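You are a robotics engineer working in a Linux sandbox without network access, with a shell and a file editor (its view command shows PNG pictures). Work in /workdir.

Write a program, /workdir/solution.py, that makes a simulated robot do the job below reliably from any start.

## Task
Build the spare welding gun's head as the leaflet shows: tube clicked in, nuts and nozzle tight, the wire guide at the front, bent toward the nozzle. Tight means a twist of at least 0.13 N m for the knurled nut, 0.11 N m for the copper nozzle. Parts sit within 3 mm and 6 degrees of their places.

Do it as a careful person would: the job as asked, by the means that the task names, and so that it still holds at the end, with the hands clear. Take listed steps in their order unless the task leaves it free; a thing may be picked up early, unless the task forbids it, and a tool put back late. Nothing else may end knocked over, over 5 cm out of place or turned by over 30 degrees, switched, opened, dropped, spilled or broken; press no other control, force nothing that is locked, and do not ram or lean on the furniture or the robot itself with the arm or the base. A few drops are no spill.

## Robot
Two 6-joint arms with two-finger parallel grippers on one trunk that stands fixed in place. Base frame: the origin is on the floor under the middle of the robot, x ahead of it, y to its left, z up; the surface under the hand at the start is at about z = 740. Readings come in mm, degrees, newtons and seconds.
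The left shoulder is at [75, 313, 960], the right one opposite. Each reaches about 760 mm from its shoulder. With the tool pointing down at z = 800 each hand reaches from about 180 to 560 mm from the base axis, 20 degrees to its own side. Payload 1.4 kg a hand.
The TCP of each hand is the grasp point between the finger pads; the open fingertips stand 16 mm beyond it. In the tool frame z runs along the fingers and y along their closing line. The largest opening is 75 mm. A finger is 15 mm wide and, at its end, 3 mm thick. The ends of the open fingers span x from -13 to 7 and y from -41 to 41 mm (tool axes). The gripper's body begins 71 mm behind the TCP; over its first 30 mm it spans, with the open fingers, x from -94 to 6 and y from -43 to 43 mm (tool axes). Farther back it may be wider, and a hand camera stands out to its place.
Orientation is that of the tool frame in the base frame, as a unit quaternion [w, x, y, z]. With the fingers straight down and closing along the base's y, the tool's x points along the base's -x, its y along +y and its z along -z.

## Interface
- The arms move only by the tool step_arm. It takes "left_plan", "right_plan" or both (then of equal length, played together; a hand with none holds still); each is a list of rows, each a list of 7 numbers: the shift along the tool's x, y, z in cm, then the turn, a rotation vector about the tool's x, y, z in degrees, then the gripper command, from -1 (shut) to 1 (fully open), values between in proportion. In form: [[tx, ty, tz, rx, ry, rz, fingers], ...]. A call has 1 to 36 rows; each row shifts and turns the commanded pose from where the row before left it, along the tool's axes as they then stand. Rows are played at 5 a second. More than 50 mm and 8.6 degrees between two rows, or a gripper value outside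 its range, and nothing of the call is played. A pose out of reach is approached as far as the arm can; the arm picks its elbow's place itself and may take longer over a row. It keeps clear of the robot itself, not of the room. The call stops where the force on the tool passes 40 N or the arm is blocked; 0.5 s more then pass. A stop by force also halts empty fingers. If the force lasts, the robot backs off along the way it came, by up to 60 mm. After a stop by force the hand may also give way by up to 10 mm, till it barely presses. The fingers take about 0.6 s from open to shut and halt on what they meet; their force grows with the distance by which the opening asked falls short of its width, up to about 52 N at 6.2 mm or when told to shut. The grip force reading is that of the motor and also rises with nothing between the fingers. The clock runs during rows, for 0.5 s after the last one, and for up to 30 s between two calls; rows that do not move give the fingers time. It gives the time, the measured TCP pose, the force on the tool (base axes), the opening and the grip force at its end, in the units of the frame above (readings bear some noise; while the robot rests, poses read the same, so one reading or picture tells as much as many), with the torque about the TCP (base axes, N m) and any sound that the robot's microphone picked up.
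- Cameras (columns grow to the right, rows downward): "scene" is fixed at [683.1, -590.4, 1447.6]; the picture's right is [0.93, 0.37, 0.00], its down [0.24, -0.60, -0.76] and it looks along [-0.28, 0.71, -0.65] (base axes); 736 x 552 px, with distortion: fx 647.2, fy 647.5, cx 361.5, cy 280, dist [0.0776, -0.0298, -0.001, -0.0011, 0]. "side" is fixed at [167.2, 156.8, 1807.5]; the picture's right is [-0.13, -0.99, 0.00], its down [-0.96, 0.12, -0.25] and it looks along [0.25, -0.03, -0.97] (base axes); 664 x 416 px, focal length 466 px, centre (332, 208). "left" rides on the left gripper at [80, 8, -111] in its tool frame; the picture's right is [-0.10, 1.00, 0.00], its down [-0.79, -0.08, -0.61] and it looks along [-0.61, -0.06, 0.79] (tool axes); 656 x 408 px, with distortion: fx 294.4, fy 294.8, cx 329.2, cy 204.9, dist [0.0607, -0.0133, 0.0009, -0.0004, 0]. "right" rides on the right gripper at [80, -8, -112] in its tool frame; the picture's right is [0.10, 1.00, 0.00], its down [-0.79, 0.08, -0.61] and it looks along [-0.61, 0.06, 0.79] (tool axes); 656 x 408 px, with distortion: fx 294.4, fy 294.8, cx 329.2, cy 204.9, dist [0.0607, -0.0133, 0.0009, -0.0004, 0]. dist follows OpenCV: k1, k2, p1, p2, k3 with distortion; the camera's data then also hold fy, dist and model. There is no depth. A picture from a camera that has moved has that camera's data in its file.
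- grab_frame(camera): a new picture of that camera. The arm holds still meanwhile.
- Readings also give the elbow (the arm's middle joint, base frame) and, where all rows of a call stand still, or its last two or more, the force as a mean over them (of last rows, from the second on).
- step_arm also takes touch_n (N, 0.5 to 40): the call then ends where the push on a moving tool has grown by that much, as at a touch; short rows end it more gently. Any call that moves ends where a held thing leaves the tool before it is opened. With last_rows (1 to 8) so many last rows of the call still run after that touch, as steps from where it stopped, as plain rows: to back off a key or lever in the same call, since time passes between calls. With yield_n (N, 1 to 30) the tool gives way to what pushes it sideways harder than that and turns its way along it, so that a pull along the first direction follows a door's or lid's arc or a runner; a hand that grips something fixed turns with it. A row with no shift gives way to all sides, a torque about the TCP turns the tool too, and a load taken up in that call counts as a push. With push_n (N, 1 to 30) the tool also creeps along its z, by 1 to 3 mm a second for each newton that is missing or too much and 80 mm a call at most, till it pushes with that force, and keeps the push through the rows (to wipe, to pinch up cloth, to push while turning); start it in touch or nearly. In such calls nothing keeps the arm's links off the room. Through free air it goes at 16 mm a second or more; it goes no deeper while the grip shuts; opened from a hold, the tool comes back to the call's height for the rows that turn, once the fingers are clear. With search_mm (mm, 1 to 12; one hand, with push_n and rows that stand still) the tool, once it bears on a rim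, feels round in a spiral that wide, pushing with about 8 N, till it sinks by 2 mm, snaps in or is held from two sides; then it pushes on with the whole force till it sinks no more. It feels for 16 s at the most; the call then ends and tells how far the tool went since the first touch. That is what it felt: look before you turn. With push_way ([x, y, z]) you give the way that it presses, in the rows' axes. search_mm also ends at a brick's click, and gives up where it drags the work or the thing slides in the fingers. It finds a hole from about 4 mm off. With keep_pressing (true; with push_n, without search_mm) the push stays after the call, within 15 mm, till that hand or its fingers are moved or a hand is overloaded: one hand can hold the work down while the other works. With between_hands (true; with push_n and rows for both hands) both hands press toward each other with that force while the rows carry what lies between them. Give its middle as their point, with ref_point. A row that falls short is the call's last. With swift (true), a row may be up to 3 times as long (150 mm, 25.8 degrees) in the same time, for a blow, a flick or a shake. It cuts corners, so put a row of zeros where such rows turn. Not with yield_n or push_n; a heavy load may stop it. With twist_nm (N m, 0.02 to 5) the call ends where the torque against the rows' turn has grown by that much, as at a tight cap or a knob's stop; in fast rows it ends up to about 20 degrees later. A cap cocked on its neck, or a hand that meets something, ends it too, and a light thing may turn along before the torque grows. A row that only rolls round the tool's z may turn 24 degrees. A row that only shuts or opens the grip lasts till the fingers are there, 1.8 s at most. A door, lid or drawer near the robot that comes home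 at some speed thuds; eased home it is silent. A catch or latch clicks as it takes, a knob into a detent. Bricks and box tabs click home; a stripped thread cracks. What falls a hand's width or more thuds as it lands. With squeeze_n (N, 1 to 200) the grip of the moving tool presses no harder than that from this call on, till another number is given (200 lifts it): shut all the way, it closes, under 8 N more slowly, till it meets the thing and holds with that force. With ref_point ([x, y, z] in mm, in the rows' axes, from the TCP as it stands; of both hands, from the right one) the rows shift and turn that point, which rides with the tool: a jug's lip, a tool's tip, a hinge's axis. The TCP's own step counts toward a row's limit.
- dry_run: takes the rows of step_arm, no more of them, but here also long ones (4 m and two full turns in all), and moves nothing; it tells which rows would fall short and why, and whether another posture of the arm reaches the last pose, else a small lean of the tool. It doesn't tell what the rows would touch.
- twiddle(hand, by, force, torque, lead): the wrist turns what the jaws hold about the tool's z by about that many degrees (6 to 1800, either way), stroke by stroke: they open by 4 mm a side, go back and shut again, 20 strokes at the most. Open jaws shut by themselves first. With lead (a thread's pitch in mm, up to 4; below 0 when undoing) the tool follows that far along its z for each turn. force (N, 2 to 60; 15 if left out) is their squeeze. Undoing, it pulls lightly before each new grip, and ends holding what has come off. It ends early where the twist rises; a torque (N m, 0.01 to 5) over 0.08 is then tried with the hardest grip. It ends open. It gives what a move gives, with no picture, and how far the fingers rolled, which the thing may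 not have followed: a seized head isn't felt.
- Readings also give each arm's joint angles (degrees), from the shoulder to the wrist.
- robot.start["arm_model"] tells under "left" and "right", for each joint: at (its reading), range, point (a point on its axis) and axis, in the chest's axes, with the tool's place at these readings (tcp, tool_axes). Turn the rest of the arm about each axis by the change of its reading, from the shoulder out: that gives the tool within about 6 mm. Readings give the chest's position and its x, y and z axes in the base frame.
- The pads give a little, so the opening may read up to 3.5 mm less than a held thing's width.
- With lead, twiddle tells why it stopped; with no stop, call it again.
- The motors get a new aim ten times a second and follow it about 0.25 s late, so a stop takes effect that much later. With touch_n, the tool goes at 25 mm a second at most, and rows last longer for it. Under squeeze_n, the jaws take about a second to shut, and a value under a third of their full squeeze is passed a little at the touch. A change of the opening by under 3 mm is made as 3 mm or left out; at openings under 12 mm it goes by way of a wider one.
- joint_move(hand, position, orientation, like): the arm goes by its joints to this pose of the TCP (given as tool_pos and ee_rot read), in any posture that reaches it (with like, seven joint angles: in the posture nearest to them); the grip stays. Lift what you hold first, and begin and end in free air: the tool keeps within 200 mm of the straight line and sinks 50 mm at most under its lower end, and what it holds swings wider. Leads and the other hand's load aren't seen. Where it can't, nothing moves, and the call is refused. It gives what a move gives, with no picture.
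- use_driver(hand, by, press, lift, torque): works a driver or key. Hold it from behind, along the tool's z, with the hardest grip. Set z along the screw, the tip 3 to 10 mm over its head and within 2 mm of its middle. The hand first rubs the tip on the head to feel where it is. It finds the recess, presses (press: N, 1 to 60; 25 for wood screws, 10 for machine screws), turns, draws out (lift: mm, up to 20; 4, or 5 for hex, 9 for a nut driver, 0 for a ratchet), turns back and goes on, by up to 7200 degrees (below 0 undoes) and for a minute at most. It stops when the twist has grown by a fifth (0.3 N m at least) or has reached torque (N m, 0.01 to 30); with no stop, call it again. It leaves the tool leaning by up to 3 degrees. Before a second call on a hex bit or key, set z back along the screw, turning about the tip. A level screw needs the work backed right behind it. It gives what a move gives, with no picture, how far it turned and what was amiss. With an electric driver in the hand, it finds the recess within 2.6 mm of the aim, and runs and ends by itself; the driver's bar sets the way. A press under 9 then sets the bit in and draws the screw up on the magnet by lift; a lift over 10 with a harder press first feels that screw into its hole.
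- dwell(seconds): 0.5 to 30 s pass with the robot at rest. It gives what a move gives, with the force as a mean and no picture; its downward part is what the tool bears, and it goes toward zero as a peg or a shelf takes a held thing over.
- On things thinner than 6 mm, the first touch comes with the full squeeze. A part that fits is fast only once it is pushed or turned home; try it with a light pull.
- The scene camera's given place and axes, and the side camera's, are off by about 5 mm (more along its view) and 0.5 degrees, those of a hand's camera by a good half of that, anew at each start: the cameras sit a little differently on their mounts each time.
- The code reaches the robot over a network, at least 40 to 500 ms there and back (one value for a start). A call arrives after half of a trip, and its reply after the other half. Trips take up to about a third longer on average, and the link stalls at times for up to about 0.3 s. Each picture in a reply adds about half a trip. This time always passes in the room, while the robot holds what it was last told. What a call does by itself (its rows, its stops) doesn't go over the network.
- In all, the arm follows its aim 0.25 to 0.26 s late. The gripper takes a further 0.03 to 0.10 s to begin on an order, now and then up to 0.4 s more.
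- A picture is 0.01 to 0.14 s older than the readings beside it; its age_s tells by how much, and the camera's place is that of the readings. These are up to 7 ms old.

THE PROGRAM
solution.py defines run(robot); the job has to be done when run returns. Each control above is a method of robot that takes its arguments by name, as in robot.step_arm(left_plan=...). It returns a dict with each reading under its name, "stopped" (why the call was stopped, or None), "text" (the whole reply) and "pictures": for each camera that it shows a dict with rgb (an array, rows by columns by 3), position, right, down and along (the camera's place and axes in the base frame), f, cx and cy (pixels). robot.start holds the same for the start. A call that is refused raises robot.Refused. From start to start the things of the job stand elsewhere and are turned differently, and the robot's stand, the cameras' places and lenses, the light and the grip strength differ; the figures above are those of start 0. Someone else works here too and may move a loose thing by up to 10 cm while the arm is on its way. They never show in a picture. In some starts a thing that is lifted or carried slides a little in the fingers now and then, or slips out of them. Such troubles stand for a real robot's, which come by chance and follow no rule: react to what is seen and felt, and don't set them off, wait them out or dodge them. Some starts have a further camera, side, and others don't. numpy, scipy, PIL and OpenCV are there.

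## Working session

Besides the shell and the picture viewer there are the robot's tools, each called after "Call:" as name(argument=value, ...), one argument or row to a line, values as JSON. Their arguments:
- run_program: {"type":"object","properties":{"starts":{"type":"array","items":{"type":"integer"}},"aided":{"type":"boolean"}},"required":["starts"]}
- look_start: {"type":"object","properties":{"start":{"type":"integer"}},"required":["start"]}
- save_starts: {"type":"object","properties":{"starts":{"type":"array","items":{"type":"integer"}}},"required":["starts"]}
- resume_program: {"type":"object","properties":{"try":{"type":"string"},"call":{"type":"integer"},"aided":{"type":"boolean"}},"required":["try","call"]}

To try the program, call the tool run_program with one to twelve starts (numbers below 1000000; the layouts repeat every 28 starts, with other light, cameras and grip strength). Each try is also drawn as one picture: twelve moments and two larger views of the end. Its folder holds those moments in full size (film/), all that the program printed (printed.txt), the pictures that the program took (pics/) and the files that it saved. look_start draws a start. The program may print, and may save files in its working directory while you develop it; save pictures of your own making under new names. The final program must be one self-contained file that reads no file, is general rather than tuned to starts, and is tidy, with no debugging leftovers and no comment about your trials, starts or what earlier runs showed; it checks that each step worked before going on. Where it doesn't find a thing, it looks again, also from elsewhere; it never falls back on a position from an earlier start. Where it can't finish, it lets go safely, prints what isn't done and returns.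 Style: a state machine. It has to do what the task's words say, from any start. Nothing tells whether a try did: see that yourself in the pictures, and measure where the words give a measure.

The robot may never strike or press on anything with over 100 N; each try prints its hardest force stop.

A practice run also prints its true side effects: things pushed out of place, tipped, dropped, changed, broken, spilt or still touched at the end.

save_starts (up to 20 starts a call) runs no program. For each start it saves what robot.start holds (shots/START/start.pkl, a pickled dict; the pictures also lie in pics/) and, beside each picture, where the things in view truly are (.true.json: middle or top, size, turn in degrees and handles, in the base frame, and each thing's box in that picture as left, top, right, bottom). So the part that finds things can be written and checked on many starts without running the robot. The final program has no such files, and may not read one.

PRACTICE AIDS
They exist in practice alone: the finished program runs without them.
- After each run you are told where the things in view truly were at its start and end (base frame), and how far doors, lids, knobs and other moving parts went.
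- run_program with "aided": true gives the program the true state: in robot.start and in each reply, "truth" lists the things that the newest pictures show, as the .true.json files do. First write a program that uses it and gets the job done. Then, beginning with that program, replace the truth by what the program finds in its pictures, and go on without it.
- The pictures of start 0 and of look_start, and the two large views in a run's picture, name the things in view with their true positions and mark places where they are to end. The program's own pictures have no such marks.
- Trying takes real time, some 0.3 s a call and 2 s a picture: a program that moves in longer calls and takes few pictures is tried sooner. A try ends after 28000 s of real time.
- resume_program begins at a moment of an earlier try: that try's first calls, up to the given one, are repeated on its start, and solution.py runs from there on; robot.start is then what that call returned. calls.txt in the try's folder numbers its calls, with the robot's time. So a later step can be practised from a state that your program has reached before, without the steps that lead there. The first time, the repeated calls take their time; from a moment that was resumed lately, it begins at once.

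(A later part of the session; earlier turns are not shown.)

```bash
cd /workdir; cat src/b_shapes.py
```

```text
# ---------------------------------------------------------------------------------------------
# Shapes: convex solids (for hiding, colour and clearance) and the edges that pictures show
# ---------------------------------------------------------------------------------------------

class Solid:
    def __init__(self, corners, colour):
        hull = ConvexHull(corners)
        self.corners, self.colour = np.asarray(corners, float), colour
        self.faces = self.corners[hull.simplices]
        self.normals = hull.equations[:, :3]
        self.planes = hull.equations[np.unique(hull.equations.round(3), axis=0, return_index=True)[1]]
        self.centre = (self.corners.min(0) + self.corners.max(0)) / 2
        self.radius = norm(self.corners - self.centre).max()

    def distance(self, points):
        return (points @ self.planes[:, :3].T + self.planes[:, 3]).max(-1)

    def cuts(self, points, eye, grow, start):
        """Whether the solid lies on the way from each point to the eye, from start (mm) on."""
        way = eye - points
        way /= norm(way)[:, None]
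        hit = norm(np.cross(self.centre - points, way)) < self.radius + max(grow, 0)
        near = np.flatnonzero(hit)
        height = points[near] @ self.planes[:, :3].T + self.planes[:, 3] - grow
        rate = way[near] @ self.planes[:, :3].T + 1e-9
        at = -height / rate
        enter = np.maximum(np.where(rate < 0, at, -np.inf).max(1), start)
        leave = np.minimum(np.where(rate > 0, at, np.inf).min(1), norm(eye - points[near]))
        hit[near] = enter < leave
        return hit


class Shape:
    """An edge sample holds: point, tangent, the normals of its two faces, rounding, kind.
    Kind 0 is a fixed edge; kinds -1 and 1 are the two outlines of a cone, which follow the eye."""

    def __init__(self):
        self.solids = []
        self.samples = np.zeros((0, 14))
        self._skin = None

    def _add(self, points, tangent, n1, n2, rounding=0.0, kind=0):
        rows = np.zeros((len(points), 14))
        rows[:, :3], rows[:, 3:6], rows[:, 6:9], rows[:, 9:12] = points, tangent, n1, n2
        rows[:, 12], rows[:, 13] = rounding, kind
        self.samples = np.vstack([self.samples, rows])

    def line(self, a, b, n1, n2=None, rounding=0.0):
        a, b = np.array(a, float), np.array(b, float)
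        length = norm(b - a)
        end = min(1.5 / length, 0.3)
        share = np.linspace(end, 1 - end, max(2, round(1.8 * math.sqrt(length))))
        self._add(a + share[:, None] * (b - a), (b - a) / length, n1, n1 if n2 is None else n2, rounding)

    def outline(self, corners, normal):
        for i, corner in enumerate(corners):
            self.line(corner, corners[i - 1], normal)

    def square(self, centre, half):
        self.outline([np.array(centre) + [a * half, b * half, 0] for a, b in ((1, 1), (-1, 1), (-1, -1), (1, -1))], EZ)

    def circle(self, centre, radius, up=1, slope=None, at=np.eye(4)):
        a = np.linspace(0, 2 * math.pi, round(8 + 2 * radius), endpoint=False)
        out = np.c_[np.cos(a), np.sin(a), 0 * a]
        R = at[:3, :3]
        side = up * EZ if slope is None else (out + slope * EZ) / math.hypot(1, slope)
        self._add(apply(at, centre + radius * out), np.cross(EZ, out) @ R.T, up * R[:, 2], side @ R.T)

    def block(self, low, high, colour, at=np.eye(4)):
        corners = [[x, y, z] for x in (low[0], high[0]) for y in (low[1], high[1]) for z in (low[2], high[2])]
        self.solids.append(Solid(apply(at, corners), colour))

    def box_edges(self, low, high, rounding=0.0, skip=(), at=np.eye(4)):
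        ends = {-1: np.array(low, float) + rounding, 1: np.array(high, float) - rounding}
        for k in range(3):
            i, j = (k + 1) % 3, (k + 2) % 3
            for a, b in ((1, 1), (-1, 1), (-1, -1), (1, -1)):
                if (i, a) in skip or (j, b) in skip:
                    continue
                start = ends[-1].copy()
                start[i], start[j] = ends[a][i], ends[b][j]
                stop = start.copy()
                stop[k] = ends[1][k]
                self.line(apply(at, start), apply(at, stop), a * at[:3, i], b * at[:3, j], rounding)

    def box(self, low, high, colour, rounding=0.0, skip=(), at=np.eye(4)):
        self.block(np.array(low) + 0.3 * rounding, np.array(high) - 0.3 * rounding, colour, at)
        self.box_edges(low, high, rounding, skip, at)

    def rod(self, z0, z1, r0, r1, colour, at=np.eye(4)):
        a = np.linspace(0, 2 * math.pi, 16, endpoint=False)
        rings = [np.c_[r * np.cos(a), r * np.sin(a), z + 0 * a] for z, r in ((z0, r0), (z1, r1))]
        self.solids.append(Solid(apply(at, np.vstack(rings)), colour))

    def cone(self, z0, z1, r0, r1, colour, rims=(True, True), at=np.eye(4)):
        self.rod(z0, z1, r0, r1, colour, at)
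        slope = (r0 - r1) / (z1 - z0)
        for shown, z, r, up in zip(rims, (z0, z1), (r0, r1), (-1, 1)):
            if shown:
                self.circle(z * EZ, r, up, slope, at)
        share = np.linspace(0, 1, round(2 + 2.5 * math.sqrt(z1 - z0)))[1:-1]
        for kind in (-1, 1):
            self._add(apply(at, np.outer(z0 + share * (z1 - z0), EZ)), at[:3, 2], slope * EX, 0,
                      r0 + share * (r1 - r0), kind)

    def edges(self, eye):
        """Points and tangents of the edges that face the eye."""
        P, T, n1, n2 = (self.samples[:, i:i + 3] for i in (0, 3, 6, 9))
        r, kind = self.samples[:, 12], self.samples[:, 13]
        sight = eye - P
        along = (sight * T).sum(1)
        across = sight - along[:, None] * T
        far = norm(across) + 1e-9
        across /= far[:, None]
        aside = np.cross(T, across)
        sight /= norm(sight)[:, None]
        f1, f2 = (n1 * sight).sum(1), (n2 * sight).sum(1)
        outer = (f1 > 0) != (f2 > 0)
        seen = (np.maximum(f1, f2) > 0.1) & (outer | ((r < 1.01) & (np.minimum(f1, f2) > 0.08)))
        out = np.where(outer[:, None], aside * np.sign((aside * (n1 + n2)).sum(1))[:, None], (n1 + n2) * 0.707)
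        cone = kind != 0
        cos = np.clip((r - n1[:, 0] * along) / far, -1, 1)
        seen[cone] = np.abs(cos[cone]) < 0.9
        out[cone] = (across * cos[:, None] + aside * (kind * np.sqrt(1 - cos ** 2))[:, None])[cone]
        tangent = T - np.where(cone, n1[:, 0], 0)[:, None] * out
        return (P + r[:, None] * out)[seen], tangent[seen]

    def hides(self, points, eye, grow=-0.2, start=0.4):
        hidden = np.zeros(len(points), bool)
        for solid in self.solids:
            hidden |= solid.cuts(points, eye, grow, start)
        return hidden

    def distance(self, points):
        return np.min([solid.distance(points) for solid in self.solids], 0)

    def height(self, poses):
        return (poses[..., 2, :3] @ self.corners.T).min(-1) + poses[..., 2, 3]

    def clearance(self, poses, points, most):
        """For each pose of the shape, its distance from the nearest point, up to most."""
        corners, gaps = self.corners, np.full(len(poses), float(most))
        local = apply(inverse(poses).astype(np.float32), points.astype(np.float32))
        which, near = np.nonzero(((local > corners.min(0) - most) & (local < corners.max(0) + most)).all(-1))
        np.minimum.at(gaps, which, self.distance(local[which, near]))
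        return gaps

    @property
    def corners(self):
        return np.vstack([solid.corners for solid in self.solids])

    @property
    def skin(self):
        """Points strewn evenly over the surface, with their normals and colours."""
        if self._skin is None:
            rng = np.random.default_rng(0)
            faces = np.vstack([s.faces for s in self.solids])
            normals = np.vstack([s.normals for s in self.solids])
            colours = np.array([s.colour for s in self.solids for _ in s.faces])
            area = norm(np.cross(faces[:, 1] - faces[:, 0], faces[:, 2] - faces[:, 0]))
            pick = rng.choice(len(faces), 500, p=area / area.sum())
            points = (faces[pick] * rng.dirichlet([1, 1, 1], len(pick))[:, :, None]).sum(1)
            bare = self.distance(points + 0.2 * normals[pick]) > 0
            self._skin = points[bare], normals[pick][bare], colours[pick][bare]
        return self._skin


SEAT, STUD_X, STUD_TOP = 82.0, 26.0, 148.0
SOCKET_Y, LEAFLET_WIDTH = -36.0, 420.0
BLOCK_TOP, TUBE_IN_BLOCK, WIRE_IN_BLOCK = 26.0, (0, -35, 8), (0, 35, 8)
FOOT, FAR_END = (2, -1), (1, 1)


def gun_shape():
    s = Shape()
    s.box((-60, -50, 0), (60, 50, 7.7), "dark")
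    for a in (-1, 1):
        for b in (-1, 1):
            s.circle(np.array([50 * a, 40 * b, 9.3]), 4.5)
        s.block((-34, 20 * a, 8), (34, 32 * a, 41.5), "dark")
        s.line((-32, 20 * a, 41.5), (32, 20 * a, 41.5), EZ)
        s.cone(SEAT, STUD_TOP - 2.5, 2.45, 2.45, "grey", (False, False), shift(x=a * STUD_X))
        s.rod(STUD_TOP - 2.5, STUD_TOP, 2.45, 1.3, "grey", shift(x=a * STUD_X))
    s.box((-36, -20, 8), (36, 20, SEAT), "grey", 3.3, [FOOT])
    s.circle((SEAT + 0.2) * EZ, 11.0)
    s.outline([(-21.3, -20.1, 53.9), (-6.7, -20.1, 53.9), (-14, -20.1, 69)], -EY)
    grip = shift(36, 0, 70.5) @ turn(1, 11.3)
    s.block((-3, -15.5, -38), (109, 15.5, 1), "grey", grip)
    s.box((16, -5.85, -3), (45.8, 5.85, 7.2), "dark", 1.5, [FOOT], grip)
    s.rod(109, 123, 13, 13, "dark", grip @ shift(z=-19.4) @ turn(1, 90))
    return s


def plate_shape(colour, height, boss=False):
    s = Shape()
    s.box((-36, -20, 0), (36, 20, height), colour, 0.5)
    for z, up in ((height, 1), (0, -1)):
        for a in (-1, 1):
            s.circle(np.array([a * STUD_X, 0, z]), 2.95, up)
        if not boss:
            s.circle(z * EZ, 10.9, up)
    if boss:
        s.box((-9.5, -9.5, height - 0.5), (9.5, 9.5, 24), colour, 0.5, [FOOT])
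        s.circle(24 * EZ, 6.25)
    return s


def nut_shape():
    s = Shape()
    s.cone(0, 9.5, 6, 6, "dark", (True, False))
    s.cone(9.5, 20.9, 9.9, 9.9, "dark")
    s.circle(20.9 * EZ, 2.7)
    s.circle(0 * EZ, 2.7, -1)
    return s


def tube_shape():
    s = Shape()
    s.cone(0, 18, 6, 6, "grey", (True, False))
    s.cone(18, 63, 7.45, 7.45, "grey")
    s.cone(63, 70, 4.8, 4.8, "grey", (False, True))
    return s


def guide_arm_shape():
    s = Shape()
    for quarter in range(4):
        s.block((10.2, -13.75, 0), (13.75, 13.75, 11.8), "brass", turn(2, 90 * quarter))
    s.box_edges((-13.75, -13.75, 0), (13.75, 13.75, 11.8), 0.5)
    s.box((-8.85, -45.1, 0), (8.85, -13.7, 11.8), "brass", 0.5, [FAR_END])
    s.square((0, 0, 11.8), 10.2)
    s.square((0, SOCKET_Y, 11.8), 4.5)
    return s


def nozzle_shape():
    s = Shape()
    s.cone(0, 13.7, 11, 11, "copper")
    s.cone(13.7, 36, 10.3, 3.0, "copper", (False, True))
    s.circle(0 * EZ, 5.3, -1)
    return s


def wire_guide_shape():
    s = Shape()
    s.box((-4, -4, 0), (4, 4, 18.2), "brass", 0.3, [(2, 1)])
    s.box((-6.25, -6.25, 18), (6.25, 6.25, 37.8), "brass", 0.5)
    s.cone(37.8, 66, 2.55, 2.55, "copper", (False, False))
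    s.cone(0, 42, 2.55, 2.55, "copper", (False, True), shift(z=66) @ turn(0, -29.5))
    return s


def block_shape():
    s = Shape()
    s.box((-21.9, -60, 0), (21.9, 60, BLOCK_TOP - 0.2), "wood")
    return s


def stand_shape():
    """The tube and the wire guide as far as they stand out of their block."""
    s = Shape()
    for part, offset in ((tube_shape(), TUBE_IN_BLOCK), (wire_guide_shape(), WIRE_IN_BLOCK)):
        s.solids += [Solid(solid.corners + offset, solid.colour) for solid in part.solids[1:]]
        samples = part.samples + np.pad(offset, (0, 11))
        s.samples = np.vstack([s.samples, samples[samples[:, 2] >= BLOCK_TOP]])
    return s


def leaflet_shape():
    """The sheet, with the origin at the middle of its lower edge."""
    s = Shape()
    s.block((-LEAFLET_WIDTH / 2, 0, 0), (LEAFLET_WIDTH / 2, 3, 297), "white", turn(0, -27))
    return s


FINGER_CUTS = ((16, -6, 2.8), (0, -25, 5), (-14, -39, 9.5), (-35, -70, 16), (-47, -95, 21), (-71, -95, 21))
FINGER_FRONT = 6.5


def finger_shape(side):
    """One finger in the tool's frame, its pad in the plane y = 0."""
    s = Shape()
    cuts = [[(x, y, z) for x in (back, FINGER_FRONT) for y in (0, side * thick)] for z, back, thick in FINGER_CUTS]
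    s.solids = [Solid(a + b, "dark") for a, b in zip(cuts, cuts[1:])]
    return s


def open_jaws_shape():
    """The outline of the open fingers as their own camera sees it."""
    s = Shape()
    for side in (-1, 1):
        for path in ([(6.5, 2.15, 14.5), (6.5, 6.95, -13), (6.5, 18.35, -40)], [(-8.4, 0, 14), (-42.9, 2.6, -17)]):
            path = [(x, side * (FULL_GAP / 2 + y), z) for x, y, z in path]
            for a, b in zip(path, path[1:]):
                s.line(a, b, EX)
    return s


def palm_shape():
    s = Shape()
    s.block((-94, -43, -92), (6, 43, -60), "dark")
    s.block((-96, -30, -200), (-14, 30, -92), "dark")
    return s



def camera_shape():
    s = Shape()
    s.block((-14, -22, -138), (100, 22, -105), "dark")
    return s


def wrist_shape():
    s = Shape()
    s.block((-102, -32, 40), (32, 32, 108), "dark")
    return s


def forearm_shape():
    s = Shape()
    s.block((-95, -40, 60), (-25, 40, 280), "white")
    return s
```

```bash
cd /workdir; cat src/e_motion.py
```

```text
# ---------------------------------------------------------------------------------------------
# Moving the arms
# ---------------------------------------------------------------------------------------------

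CAMERA_BODY, WRIST_BODY, FOREARM_BODY = camera_shape(), wrist_shape(), forearm_shape()
STIFFNESS = np.array([80, 80, 80, 10, 10, 10]) * 1000 * RAD ** 2
PARKED = np.array([-35.0, -12.0, 100.0, 65.0, 90.0, 0.0])


class Trouble(Exception):
    """A step did not work."""


class Arm(ArmModel):
    """The motors lag behind their command, so both the command and the readings are kept."""

    def __init__(self, hand, room):
        super().__init__(hand, room.belief, room.base)
        self.room, self.load, self.opening = room, None, FULL_GAP
        self.read()
        self.command = self.aim = self.q
        self.push = 0.0

    def reading(self, name):
        return np.array(self.room.readings[f"{self.hand}_{name}"])

    def read(self):
        T = shift(*self.reading("tool_pos"))
        T[:3, :3] = Rotation.from_quat(np.roll(self.reading("ee_rot"), -1)).as_matrix()
        self.follow(joints_for(self.hand, inverse(arm_foot(self.hand)) @ T), float(self.reading("finger_gap")))

    def bodies(self, q, gap):
        poses = self.poses(q)
        bodies = self.gripper(poses[-1], gap) + [(CAMERA_BODY, poses[-1]), (WRIST_BODY, poses[3]), (FOREARM_BODY, poses[2])]
        return bodies + ([(self.load.shape, poses[-1] @ self.load.node.pose)] if self.load else [])

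    def height(self, q, gap):
        return np.min([shape.height(poses) for shape, poses in self.bodies(q, gap)], 0)

    def clearance(self, q, gap, points, most):
        """For each row of joint angles, how far the arm and its load stay from the points."""
        gaps = np.full(len(q), float(most))
        for shape, poses in self.bodies(q, gap):
            for some in np.array_split(np.arange(len(q)), 1 + len(q) // 300):
                gaps[some] = np.minimum(gaps[some], shape.clearance(poses[some], points, most))
        return gaps

    def step(self, rows, **options):
        """Plays rows of shifts (mm) and turns; gives the reason of a stop, if any."""
        grip = 2 * self.opening / FULL_GAP - 1
        plan = [[*map(float, np.array(row) * [0.1, 0.1, 0.1, 1, 1, 1]), float(grip)] for row in rows]
        return self.room.call("step_arm", **{f"{self.hand}_plan": plan}, **options)["stopped"]

    def still(self, rows=1, **options):
        return self.step(np.zeros((rows, 6)), **options)

    def set_opening(self, opening, **options):
        self.opening = min(opening, FULL_GAP)
        self.still(**options)

    def play(self, path, pace=44.0, spin=7.8, **options):
        """Takes the command through these joint angles, by at most pace (mm) and spin (degrees) a row."""
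        knots = np.vstack([self.command, path])
        dense = np.vstack([np.linspace(a, b, 12, endpoint=False) for a, b in zip(knots, knots[1:])] + [knots[-1:]])
        poses = links(self.hand, dense)[-1]
        moves = inverse(poses[:-1]) @ poses[1:]
        effort = np.maximum(norm(moves[:, :3, 3]) / pace, Rotation.from_matrix(moves[:, :3, :3]).magnitude() / RAD / spin)
        done = np.r_[0, np.cumsum(effort + 1e-9)]
        rates = np.ones(math.ceil(done[-1]))
        if len(rates) > 2:
            rates = np.r_[0.5, rates[1:], 0.7, 0.3]
        marks = np.r_[0, np.cumsum(rates)] / rates.sum() * done[-1]
        stations = np.stack([np.interp(marks, done, column) for column in dense.T], 1)
        poses = links(self.hand, stations)[-1]
        rows = [untwist(move) for move in inverse(poses[:-1]) @ poses[1:]]
        for first in range(0, len(rows), 36):
            stopped = self.step(rows[first:first + 36], **options)
            self.command = self.aim = self.q if stopped else stations[min(first + 36, len(rows))]
            self.push = 0.0
            if stopped:
                return stopped
        return None

    def line(self, start, goal):
        count = 2 + int(norm(goal[:3, 3] - start[:3, 3]) / 12)
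        return self.joints(np.array([blend(start, goal, s) for s in np.linspace(0, 1, count)]))

    def give(self, q):
        """How far the soft joints yield (degrees) for each newton with which the tool presses down."""
        heights = self.poses(q[..., None, :] + 0.01 * np.eye(7, 6))[-1][..., 2, 3]
        return (heights[..., 6:] - heights[..., :6]) / 0.01 / STIFFNESS

    def glide(self, *goals, pace=15.0, gain=1.0, push=0.0, **options):
        """Moves straight through poses, ending with a downward push (N). The command keeps its lead
        over the last aim, and makes up for a share (gain) of what the tool has fallen short of that aim."""
        start = self.aim + gain * (self.q - self.aim)
        stations = (self.poses(start)[-1],) + goals
        path = np.vstack([self.line(a, b)[1:] for a, b in zip(stations, goals)])
        lead = self.command - start - self.push * self.give(start)
        pushes = np.linspace(self.push, push, len(path) + 1)[1:, None]
        stopped = self.play(path + lead + pushes * self.give(path), pace, **options)
        if not stopped:
            self.aim, self.push = path[-1], push
        return stopped

    def settle(self, goal, across, along, tries=5):
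        """Corrects the command until the tool is within across (level) and along (upright) mm of a pose."""
        for attempt in range(tries + 1):
            miss = self.tool[:3, 3] - goal[:3, 3]
            tilt = norm(untwist(inverse(goal) @ self.tool)[3:])
            if norm(miss[:2]) < across and abs(miss[2]) < along and tilt < 1.0:
                return True
            if attempt < tries and self.glide(goal, gain=0.8):
                break
        return False

    def resync(self):
        """Sets the command to where the tool is."""
        T = arm_foot(self.hand) @ links(self.hand, self.q)[-1]
        self.command = self.aim = self.q
        self.push = 0.0
        self.room.call("joint_move", hand=self.hand, position=T[:3, 3].tolist(),
                       orientation=np.roll(Rotation.from_matrix(T[:3, :3]).as_quat(), 1).tolist(),
                       like=np.insert(self.q, 2, 0).tolist())

    def route(self, goal):
        """The lowest way to these joint angles, raised at the shoulder, that stays clear of everything."""
        points = self.room.obstacles()
        gap = self.gap if self.load else max(self.gap, self.opening)
        best = (-np.inf, None)
        for lifts in sorted(((a, b) for a in (0, 6, 13, 22, 33) for b in (0, 6, 13, 22, 33)), key=sum):
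            raised = [np.clip(q + np.array([0, -1, 0, 0.8, 0, 0]) * lift, *JOINT_RANGE.T) for q, lift in zip((self.q, goal), lifts)]
            knots = [self.q, *raised, goal]
            path = np.vstack([np.linspace(a, b, 2 + int(np.abs(b - a).max() / 2)) for a, b in zip(knots, knots[1:])])
            tips = self.poses(path)[-1][:, :3, 3]
            gaps = np.minimum(self.clearance(path, gap, points, 30), self.height(path, gap))
            wanted = np.minimum(gaps[0] + 0.2 * norm(tips - tips[0]), gaps[-1] + 0.2 * norm(tips - tips[-1])) - 2
            spare = (gaps - np.minimum(wanted, 25)).min()
            best = max(best, (spare, knots[1:]), key=lambda b: b[0])
            if spare >= 0:
                break
        if best[0] < -8:
            raise Trouble(f"no clear way for the {self.hand} arm")
        return best[1]

    def travel(self, goal):
        if self.play(self.route(goal)):
            self.resync()
            raise Trouble(f"the {self.hand} arm was stopped on its way")

    def park(self):
        if np.abs(self.q - PARKED).max() > 5:
            self.travel(PARKED)


class Room:
    """The robot, its latest readings, and everything that is known about the things."""

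    def __init__(self, robot):
        self.robot, self.readings = robot, dict(robot.start)
        self.belief = Belief()
        self.base = self.belief.add(shift(z=-TABLE_HEIGHT), variances(0.1, 0.1, 3, 0.1, 0.1, 0.1))
        self.arms = [Arm(hand, self) for hand in HANDS]
        self.things = []

    def add(self, thing):
        thing.node = self.belief.add(np.eye(4), np.zeros((6, 6)))
        self.things.append(thing)
        return thing

    def call(self, name, **arguments):
        reply = getattr(self.robot, name)(**arguments)
        self.readings.update(reply)
        for arm in self.arms:
            arm.read()
        return reply

    def obstacles(self, without=None):
        bodies = [t for t in self.things if t.known and t.holder is None and t is not without]
        return np.vstack([np.zeros((0, 3))] + [apply(t.pose, np.vstack([t.shape.skin[0], t.shape.corners])) for t in bodies])

    def view(self, arm):
        reply = self.call("grab_frame", camera=arm.hand)
        return View(reply["pictures"][arm.hand], arm, self.belief, self.things, self.arms)
```

```bash
cd /workdir; cat src/f_parts.py src/g_job.py
```

```text
# ---------------------------------------------------------------------------------------------
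# The parts, the ways to hold them, and the choice of hand and grasp
# ---------------------------------------------------------------------------------------------

UPRIGHT = np.eye(4)
STANDOFF, HOVER, JAW_ROOM = 40.0, 5.0, 18.0


class Part(Thing):
    """A hold is a point of the part, the azimuths to come from, the width there and a cost.
    The part goes to place by sinking from rise mm above it; it looks the same when turned by period."""

    def __init__(self, name, kind, shape, rests, period, holds, place, rise):
        super().__init__(name, shape, [(shift(z=-shape.height(pose)) @ pose, p) for pose, p in rests])
        self.kind, self.place, self.rise = kind, place, rise
        self.turns = turn(2, np.arange(0, 360, period))
        ways = [(shift(*point) @ tool_axes(azimuth, tilt) @ shift(x=2, z=-depth), width, cost + 0.25 * depth)
                for point, azimuths, width, cost in holds for azimuth in azimuths
                for tilt in range(-170, 181, 10) for depth in (0, 4, 7, 10, 12, 14, 16)]
        self.grasps, self.widths, self.costs = (np.array(column) for column in zip(*ways))


def parts_in_order():
    """The leaflet's steps."""
    parts, level = [], SEAT
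    on_edge, over, crosswise = turn(0, 90), turn(0, 180), (90, 270)
    for name, colour, height in (("collimator lens", "green", 12), ("focus lens", "blue", 12), ("seal frame", "dark", 9),
                                 ("cover glass", "red", 12), ("front plate", "grey", 12)):
        boss = name == "front plate"
        middle = (0, 0, height / 2)
        parts.append(Part(name, "plate", plate_shape(colour, height, boss),
                          [(UPRIGHT, 180), (on_edge, 360 if boss else 180)] + [(over, 180)] * boss, 180,
                          [(middle, (0, 180), 40, 0), (middle, crosswise, 72, 2)], shift(z=level), STUD_TOP - level))
        level += height
    for side in (-1, 1):
        parts.append(Part("knurled nut", "nut", nut_shape(), [(UPRIGHT, 1), (over, 1), (on_edge, 360)], 15,
                          [((0, 0, 15), (0,), 20, 0)], shift(x=side * STUD_X, z=level), STUD_TOP - level))
    socket = level - 6
    parts.append(Part("scale tube", "tube", tube_shape(), [(on_edge, 360), (UPRIGHT, 1)], 15,
                      [((0, 0, 50), (0,), 15, 0)], shift(z=socket), 18))
    parts.append(Part("guide arm", "arm", guide_arm_shape(), [(UPRIGHT, 360)], 360,
                      [((0, -30, 6), crosswise, 17.7, 0), ((0, -15.7, 6), (0, 180), 58.9, 1)], shift(z=level), 65))
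    parts.append(Part("copper nozzle", "nozzle", nozzle_shape(), [(UPRIGHT, 1), (turn(0, 108), 360)], 15,
                      [((0, 0, 7), (0,), 22, 0)], shift(z=socket + 63), 8))
    parts.append(Part("wire guide", "wire", wire_guide_shape(),
                      [(turn(1, 90), 360), (turn(1, -90), 360)], 360,
                      [((0, 0, 29), (0, 90, 180, 270), 12.5, 0)], shift(y=SOCKET_Y, z=socket), 18))
    return parts


def grasp_costs(room, arm, part, pose, rise, among):
    """For each grasp of a part at this pose: its cost, and the turn of the part that gives it."""
    costs = np.full((len(part.turns), len(part.grasps)), np.inf)
    turns, grasps = np.nonzero(np.broadcast_to(among, costs.shape))
    tools = pose @ part.turns[turns] @ part.grasps[grasps]
    keep = FINGERS[1].height(tools) > 0
    turns, grasps, tools = turns[keep], grasps[keep], tools[keep]
    gaps = np.minimum(part.widths[grasps] + JAW_ROOM, FULL_GAP)
    stations = [arm.joints(T, 1) for T in (tools, shift(z=rise + 2 * HOVER) @ tools, tools @ shift(z=-STANDOFF))]
    free = np.min([joint_room(q) for q in stations], 0)
    keep = (free > 3) & (arm.height(stations[0], gaps) > 1.2)
    others, own = room.obstacles(part), apply(pose, part.shape.skin[0])
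    clear = np.min([arm.clearance(q[keep], gaps[keep], points, 12)
                    for q, points in zip(stations, (np.vstack([others, own]), others, np.vstack([others, own])))], 0)
    costs[turns[keep], grasps[keep]] = np.where(clear > 0.8, 6 / np.maximum(clear, 0.8) + 40 / free[keep], np.inf)
    return costs.min(0), costs.argmin(0)


class Plan:
    """Which arm takes a part by which grasp, and the pose to which it brings it."""

    def __init__(self, cost, arm, part, grasp, turns, goal, rise):
        self.cost, self.arm, self.rise = cost, arm, rise
        self.grasp = part.turns[turns[0]] @ part.grasps[grasp]
        self.goal = goal @ part.turns[turns[1]] @ inverse(part.turns[turns[0]])
        self.width = part.widths[grasp]


def direct_plan(room, part, pose, goal, rise):
    best = None
    for arm in room.arms:
        taking, first = grasp_costs(room, arm, part, pose, 25, True)
        giving, second = grasp_costs(room, arm, part, goal, rise, np.isfinite(taking))
        costs = taking + giving + part.costs
        k = costs.argmin()
        if np.isfinite(costs[k]) and (best is None or costs[k] < best.cost):
            best = Plan(costs[k], arm, part, k, (first[k], second[k]), goal, rise)
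    return best


# ---------------------------------------------------------------------------------------------
# The job
# ---------------------------------------------------------------------------------------------

SPOTS = [(0, 0), (0, 0)] + [(r * math.cos(a), r * math.sin(a)) for r, count in ((1.2, 6), (2.3, 10))
                            for a in 2 * math.pi * (np.arange(count) * 0.382 % 1)]
DIAGONALS = [np.array([x, y]) / math.sqrt(2) for x in (-1, 1) for y in (-1, 1)]


def viewpoint(room, arm, target, distance, slant, swing=0.0):
    """Joint angles from which the camera sees a point ahead of the fingers, about as far and as slanted as asked."""
    far, tilt, aside = (a.ravel() for a in np.meshgrid(distance * np.array([0.85, 1, 1.15, 1.35, 1.6, 2]),
                                                       slant + np.arange(-20, 41, 10), swing + np.arange(-30, 31, 15)))
    away = np.asarray(target) - arm.home
    axes = tool_axes(math.degrees(math.atan2(away[1], away[0])) + aside, tilt - 19)
    tools = shift(*target) @ axes @ turn(1, -19) @ shift(z=-far) @ turn(1, 19) @ shift(*-arm.mount.pose[:3, 3])
    q = arm.joints(tools, 1)
    costs = np.abs(np.log(far / distance)) / 0.15 + np.abs(tilt - slant) / 10 + np.abs(aside - swing) / 15
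    costs += 100 * (joint_room(q) < 4) + 100 * (tools[:, 2, 3] < 60)
    costs += 100 * (arm.clearance(q, FULL_GAP, room.obstacles(), 40) < 30)
    return q[costs.argmin()] if costs.min() < 100 else None


class Job:
    def __init__(self, robot):
        self.room = room = Room(robot)
        self.gun = room.add(Thing("gun", gun_shape(), [(UPRIGHT, 360)]))
        self.leaflet = room.add(Thing("leaflet", leaflet_shape(), [(UPRIGHT, 360)]))
        self.block = room.add(Thing("block", block_shape(), [(UPRIGHT, 180)]))
        self.stand = room.add(Thing("stand", stand_shape(), [(UPRIGHT, 360)]))
        self.parts = [room.add(part) for part in parts_in_order()]
        self.tube, self.wire = (next(p for p in self.parts if p.kind == kind) for kind in ("tube", "wire"))
        self.gun.fitted = True
        self.plan = None

    def look_from(self, arm, *aim):
        q = viewpoint(self.room, arm, *aim)
        if q is None:
            return None
        arm.travel(q)
        return self.room.view(arm)

    def table_spots(self, arm):
        s = SIDE[arm.hand]
        return [apply(self.room.base.pose, (x, s * y, TABLE_HEIGHT)) for x, y in ((470, 60), (420, 350), (640, 230), (330, 80))]

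    def find_gun(self, arm):
        room = self.room
        for k, spot in enumerate(self.table_spots(arm) * 2):
            view = self.look_from(arm, (0, 0, 40) if self.gun.known else spot, 450, 40, (0, 15, -15)[k % 3])
            found = view and view.measure_jaws() and view.find(self.gun, self.gun.rests)
            if not found or view.merit < 0.35:
                continue
            if not self.gun.known:
                base = inverse(found[0]) @ room.base.pose
                about_gun = adjoint(inverse(base))
                room.belief.reset(room.base, base, about_gun @ variances(50, 50, 3, 0.1, 0.1, 12) @ about_gun.T)
            self.gun.known = True
            if view.measure(self.gun, found[1]):
                return view
        raise Trouble("the gun was not found")

    def refresh(self, view, things=None):
        """Measures all that the picture should show; gives the things that were seen."""
        seen = []
        for thing in sorted(things or [self.gun] + self.parts, key=lambda t: not t.fitted):
            if thing.known and view.showing(thing) >= 25 and view.measure(thing):
                seen.append(thing)
        return seen

    def put(self, thing, pose, slide, spin):
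        self.room.belief.reset(thing.node, pose, on_table(pose, slide, spin))
        thing.known = True

    def search(self, view, all_rests=False):
        """Looks in a picture for all that is not known yet."""
        if not self.leaflet.known:
            pose = view.find_sheet(self.leaflet, LEAFLET_WIDTH)
            if pose is not None:
                self.put(self.leaflet, pose, 0, 0)
        if not self.block.known:
            found = view.find(self.stand, self.stand.rests)
            if found:
                self.put(self.stand, found[0], 30, 12)
                if view.measure(self.stand, found[1], 0.6):
                    self.put(self.block, self.stand.pose, 0, 0)
                    self.put(self.tube, self.stand.pose @ shift(*TUBE_IN_BLOCK), 4, 0)
                    self.put(self.wire, self.stand.pose @ shift(*WIRE_IN_BLOCK), 4, 5)
                self.stand.known = False
        for part in self.parts:
            rests = part.rests[:None if all_rests else {"nozzle": 2, "tube": 0, "wire": 0}.get(part.kind, 1)]
            found = not part.known and rests and view.find(part, rests)
            if found:
                self.put(part, found[0], 30, 12)
                part.known = view.measure(part, found[1], 0.62)

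    def survey(self, arm):
        self.search(self.find_gun(arm))
        for distance, slant, swing in ((300, 55, -35), (260, 75, 0), (300, 55, 35)):
            view = self.look_from(arm, (0, 0, 60), distance, slant, swing)
            if view:
                view.measure_jaws()
                self.refresh(view)
                self.search(view)
        for spot in self.table_spots(arm)[1:3]:
            view = self.look_from(arm, spot, 400, 30)
            if view:
                self.refresh(view)
                self.search(view)
        arm.park()

    def check(self, arm):
        """Takes a picture from where the arm is and measures all that it shows."""
        return self.refresh(self.room.view(arm))

    def take(self, part, plan):
        arm = plan.arm
        arm.opening = min(plan.width + JAW_ROOM, FULL_GAP)
        arm.travel(arm.joints(part.pose @ plan.grasp @ shift(z=-STANDOFF)))
        if part not in self.check(arm):
            raise Trouble(f"the {part.name} is not where it was")
        tool = part.pose @ plan.grasp
        arm.glide(tool @ shift(z=-14))
        arm.settle(tool @ shift(z=-14), 1.0, 3.0)
        arm.glide(tool, pace=8)
        arm.settle(tool, 1.5, 1.0)
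        arm.set_opening(0, squeeze_n=30)
        arm.still(2)
        if abs(arm.gap - plan.width + 1) > 3.5:
            raise Trouble(f"the {part.name} is not between the fingers")
        off = untwist(inverse(part.pose @ plan.grasp) @ arm.tool) * [1, 0, 1, 0, 1, 0]
        grasp = plan.grasp @ twist(off)
        self.room.belief.reset(part.node, inverse(grasp), adjoint(grasp) @ variances(1.5, 0.3, 1.5, 0.7, 3, 0.7) @ adjoint(grasp).T)
        part.holder, arm.load = arm, part
        arm.glide(shift(z=30) @ arm.tool)

    def hold_at(self, part, pose):
        """The tool pose that brings a held part to a pose."""
        return pose @ inverse(part.node.pose)

    def let_go(self, part, opening):
        arm = part.holder
        pose = part.pose
        arm.set_opening(opening)
        part.holder = arm.load = None
        self.room.belief.reset(part.node, pose, variances(1, 1, 1, 1, 1, 1))

    def sunk(self, part, pose):
        return pose[2, 3] - part.pose[2, 3]

    def sight(self, arm, part):
        """Measures the head as it is so far, and one part."""
        return self.refresh(self.room.view(arm), [t for t in [self.gun] + self.parts if t.fitted or t is part])

    def enter(self, part, mouth):
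        """Sets a held part down on the mouth of its place, at spot after spot, until it goes in.
        It comes from the same side each time, which takes up the play of the joints."""
        arm, gain = part.holder, 0.8
        away = mouth[:2, 3] - arm.home[:2]
        side = np.array([-away[1], away[0]]) / norm(away)

        def at(spot, z):
            return self.hold_at(part, shift(*spot, z) @ mouth)

        for spot in np.array(SPOTS):
            for _ in range(4):
                arm.glide(at(spot, 10), at(spot + 7 * side, 10), at(spot, 8), at(spot, 4), pace=6, gain=gain)
                self.sight(arm, part); fits(["gun", part.name])
                off, gain = part.pose[:3, 3] - mouth[:3, 3] - (*spot, 4), 0.7
                show(arm, part, mouth, "hover")
                if norm(off[:2]) < 0.9 and abs(off[2]) < 2.5:
                    break
            gain = 0.0
            arm.glide(at(spot, -5), pace=2, gain=0.4)
            show(arm, part, mouth, "land")
            if 0.8 < self.sunk(part, mouth) < 3:
                arm.glide(at(spot, -8), pace=2, gain=0)
                show(arm, part, mouth, "more")
            if self.sunk(part, mouth) > 2.8:
                return True
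        return False

    def lower(self, part, goal, ledge):
        """Slides a part that has entered down to its place; false if it sticks. Down to the height
        of a ledge it leans into a corner of its holes, which keeps its lower rim off the ledge."""
        arm, gain = part.holder, 0.0
        corners = sorted(DIAGONALS, key=lambda d: d @ (arm.home[:2] - goal[:2, 3]))
        tries = [(corners[k], tilt) for tilt in (2.0, 1.2, 3.0) for k in (0, 1, 0, 2)]
        corner, tilt = tries.pop(0)
        leaning = -self.sunk(part, goal) > ledge - 3

        def at(z):
            pose = shift(z=z) @ goal
            lean_over = twist([*2.5 * corner, 0, -tilt * corner[1], tilt * corner[0], 0])
            return self.hold_at(part, shift(*pose[:3, 3]) @ lean_over @ shift(*-pose[:3, 3]) @ pose if leaning else pose)

        while True:
            left = -self.sunk(part, goal)
            aim = max(left - 11, -4)
            arm.glide(at(left), at(aim), pace=4, gain=gain)
            show(arm, part, goal, "down")
            left, gain = -self.sunk(part, goal), 0.0 if leaning else 0.5
            if left < 1.8:
                return True
            leaning = left > ledge - 3
            if left - aim > 5:
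                if not tries:
                    return False
                (corner, tilt), leaning, gain = tries.pop(0), True, 0.0
                arm.glide(at(left + 7), pace=8, gain=0)
```

```bash
cd /workdir; cat src/c_vision.py
```

```text
# ---------------------------------------------------------------------------------------------
# Pictures: colours, edges, and the fit of a shape to them
# ---------------------------------------------------------------------------------------------

GAMMA = 2.2


def ramp(x, zero, one):
    return np.clip((x - zero) / (one - zero), 0, 1)


def colour_maps(rgb):
    """How much each pixel looks like each material, judged against the table's wood."""
    logs = np.log(cv2.GaussianBlur(rgb.astype(np.float32), (0, 0), 0.9) + 6)
    tones = np.dstack([logs[..., 0] - logs[..., 1], logs[..., 2] - logs[..., 1], logs.mean(2)])
    wood = (np.abs(tones[..., 0] - 0.2) < 0.17) & (np.abs(tones[..., 1] + 0.42) < 0.16) & (tones[..., 2] > 3.9)
    tones -= np.median(tones[wood], 0) if wood.sum() > 2000 else (0.2, -0.41, 4.8)
    red, blue, light = np.moveaxis(tones, 2, 0)
    plain = ramp(red, -0.55, -0.42) * ramp(red, 0.15, 0.0) * ramp(blue, 0.72, 0.58)
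    return {
        "green": ramp(red, -0.4, -0.65) * ramp(blue, 0.45, 0.25),
        "blue": ramp(red, -0.35, -0.55) * ramp(blue, 0.4, 0.6),
        "red": ramp(red, 0.5, 0.7) * ramp(blue, -0.45, -0.3),
        "copper": ramp(red, 0.1, 0.22) * ramp(red, 0.85, 0.7) * ramp(blue, 0.1, 0.0),
        "brass": ramp(blue, -0.08, -0.2) * ramp(red, 0.32, 0.22) * ramp(red, -0.25, -0.12),
        "grey": plain * ramp(blue, 0.08, 0.17) * ramp(light, -0.8, -0.55),
        "dark": plain * ramp(blue, -0.05, 0.08) * ramp(light, -0.25, -0.55),
        "white": plain * ramp(red, -0.24, -0.18) * ramp(blue, 0.12, 0.2) * ramp(light, -0.1, 0.1),
        "wood": ramp(np.abs(red), 0.16, 0.1) * ramp(np.abs(blue), 0.17, 0.1) * ramp(light, -1.2, -0.9),
    }


class Picture:
    """Works in the camera's frame. Its screens are (shape, pose) pairs that may stand in the way."""

    def __init__(self, data):
        self.rgb = data["rgb"]
        self.size = np.array(self.rgb.shape[1::-1])
        self.focal = np.array([data["f"], data.get("fy", data["f"])])
        self.centre = np.array([data["cx"], data["cy"]]) - 0.5
        self.dist = np.array(data.get("dist", np.zeros(5)), float)
        self.light = cv2.GaussianBlur((self.rgb.astype(np.float32) / 128) ** GAMMA * 128, (0, 0), 0.6)
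        self.colours = colour_maps(self.rgb)
        self.screens = []

    def pixels(self, points):
        flat = np.clip(points[..., :2] / np.maximum(points[..., 2:], 1), -1.7, 1.7)
        x, y = flat[..., 0], flat[..., 1]
        k1, k2, p1, p2, k3 = self.dist
        r = x * x + y * y
        gain = 1 + r * (k1 + r * (k2 + r * k3))
        return np.stack([x * gain + 2 * p1 * x * y + p2 * (r + 2 * x * x),
                         y * gain + p1 * (r + 2 * y * y) + 2 * p2 * x * y], -1) * self.focal + self.centre

    def rays(self, pixels):
        rays = np.c_[(pixels - self.centre) / self.focal, np.ones(len(pixels))]
        for _ in range(5):
            rays[:, :2] += 0.9 * (pixels - self.pixels(rays)) / self.focal
        return rays

    def shows(self, shape, pose, points):
        """Which points of the shape are in the picture with nothing in front of them."""
        spots = apply(pose, points)
        seen = (spots[:, 2] > 30) & (np.abs(self.pixels(spots) - self.size / 2) < self.size / 2 - 5).all(1)
        seen[seen] = ~shape.hides(points[seen], inverse(pose)[:3, 3])
        for screen, place in self.screens:
            back = inverse(place)
            seen[seen] = ~screen.hides(apply(back, spots[seen]), back[:3, 3], 1.0, 2.5)
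        return seen

    def edge_offsets(self, pixels, normals, reach):
        """The strongest edges across each pixel: how far along the normal, and how clear (0 to 1)."""
        steps = np.arange(-reach - 1.5, reach + 1.51, 0.5)
        profile = 0
        for aside in (-1, 0, 1):
            line = (pixels + aside * normals[:, ::-1] * [-1, 1])[:, None] + steps[:, None] * normals[:, None]
            profile += cv2.remap(self.light, line.astype(np.float32), None, cv2.INTER_CUBIC,
                                 borderMode=cv2.BORDER_REPLICATE) / 3
        rise = profile[:, 2:] - profile[:, :-2]
        mean = rise.mean(2)
        slope = np.sqrt(mean ** 2 + 1.5 * ((rise - mean[..., None]) ** 2).sum(2))
        a, b, c = slope[:, :-2], slope[:, 1:-1], slope[:, 2:]
        contrast = b / GAMMA / (np.maximum(profile[:, 2:-2].mean(2), 4) / 128) ** (1 - 1 / GAMMA)
        contrast *= (b >= a) & (b > c)
        offsets = steps[2:-2] + 0.25 * (a - c) / np.minimum(a - 2 * b + c, -1e-6)
        best = np.argsort(-contrast, 1)[:, :2 + int(reach / 3)]
        return np.take_along_axis(offsets, best, 1), ramp(np.take_along_axis(contrast, best, 1), 2, 9)

    def edge_model(self, shape, pose):
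        """Pixels and normals of the visible edges, and how they move with a twist of the shape."""
        points, tangents = shape.edges(inverse(pose)[:3, 3])
        seen = self.shows(shape, pose, points)
        points, tangents = points[seen], tangents[seen]
        pixels = self.pixels(apply(pose, points))
        rates = np.stack([self.pixels(apply(pose, points + 0.1 * e)) - pixels for e in np.eye(3)], 1) * 10
        along = np.einsum("ni,nij->nj", tangents, rates)
        normals = along[:, ::-1] * [-1, 1] / (norm(along)[:, None] + 1e-9)
        pull = np.einsum("nij,nj->ni", rates, normals)
        long = norm(along) > 0.25 * norm(pull)
        return pixels[long], normals[long], np.c_[pull, np.cross(points, pull) * RAD][long]

    def colour_share(self, shape, pose):
        """The share of the visible surface that has the shape's colour, and the share that is visible."""
        points, normals, colours = shape.skin
        sight = inverse(pose)[:3, 3] - points
        facing = (normals * sight).sum(1) / norm(sight)
        front = facing > 0.1
        seen = front & self.shows(shape, pose, points + 0.3 * normals)
        x, y = self.pixels(apply(pose, points[seen])).round().astype(int).T
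        likeness = np.array([self.colours[c][j, i] for c, i, j in zip(colours[seen], x, y)])
        weight = facing[seen].sum() + 1e-9
        return (likeness @ facing[seen] / weight if seen.any() else 0.0), weight / facing[front].sum()

    def silhouette(self, solids, pose, size, corner=(0, 0)):
        mask = np.zeros(size[::-1], np.uint8)
        for solid in solids:
            spots = apply(pose, solid.corners)
            if spots[:, 2].min() > 5:
                outline = cv2.convexHull(((self.pixels(spots) - corner) * 8).astype(np.int32))
                cv2.fillConvexPoly(mask, outline, 1, cv2.LINE_8, 3)
        return mask


class Match:
    """The fit of a shape's edges to a picture, from a guess of its pose and that guess's covariance."""

    NOISE, STARTS = 0.6, 240

    def __init__(self, picture, shape, guess, spread):
        self.pose, self.samples, self.quality = guess, 0, 0.0
        self.firmness, self.pull = np.zeros((6, 6)), np.zeros(6)
        prior = np.linalg.inv(spread)
        rng = np.random.default_rng(1)
        for narrowing in (1.0, 0.25, 0.0, 0.0):
            pixels, normals, rates = picture.edge_model(shape, self.pose)
            if len(pixels) < 8:
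                return
            blur = narrowing * np.sqrt(np.einsum("ni,ij,nj->n", rates, spread, rates)).mean()
            offsets, clear = picture.edge_offsets(pixels, normals, round(min(2 + 3 * blur, 30)))
            starts = rng.multivariate_normal(np.zeros(6), spread, 1 + int(self.STARTS * min(blur / 3, 1)))
            starts[0] = 0
            home = untwist(inverse(self.pose) @ guess)
            step, weights, aims = self._descend(rates, offsets, clear, narrowing * starts, home, prior, blur)
            self.pose = self.pose @ twist(step)
        self.samples, self.quality = len(pixels), weights.mean()
        weights = weights / self.NOISE ** 2
        self.firmness = rates.T @ (rates * weights[:, None])
        self.pull = rates.T @ (weights * (aims - rates @ step))

    def _descend(self, rates, offsets, clear, steps, home, prior, blur):
        squares = (rates[:, :, None] * rates[:, None]).reshape(-1, 36)
        for width in np.geomspace(min(0.7 + 0.5 * blur, 3.5), 0.6, 7):
            near = clear * np.exp(-0.5 * ((offsets - (steps @ rates.T)[..., None]) / width) ** 2)
            found = near.sum(2)
            weights = found / (found + 0.12)
            aims = (near * offsets).sum(2) / (found + 1e-12)
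            away = steps - home
            score = 0.5 * np.log1p(found / 0.25).sum(1) - 0.5 * ((away @ prior) * away).sum(1)
            keep = np.argsort(-score)[:1 + int(0.6 * len(steps))]
            weights, aims = weights[keep], aims[keep]
            trust = weights / max(width, self.NOISE) ** 2
            steps = np.linalg.solve((trust @ squares).reshape(-1, 6, 6) + prior,
                                    ((trust * aims) @ rates + prior @ home)[..., None])[..., 0]
        return steps[0], weights[0], aims[0]
```

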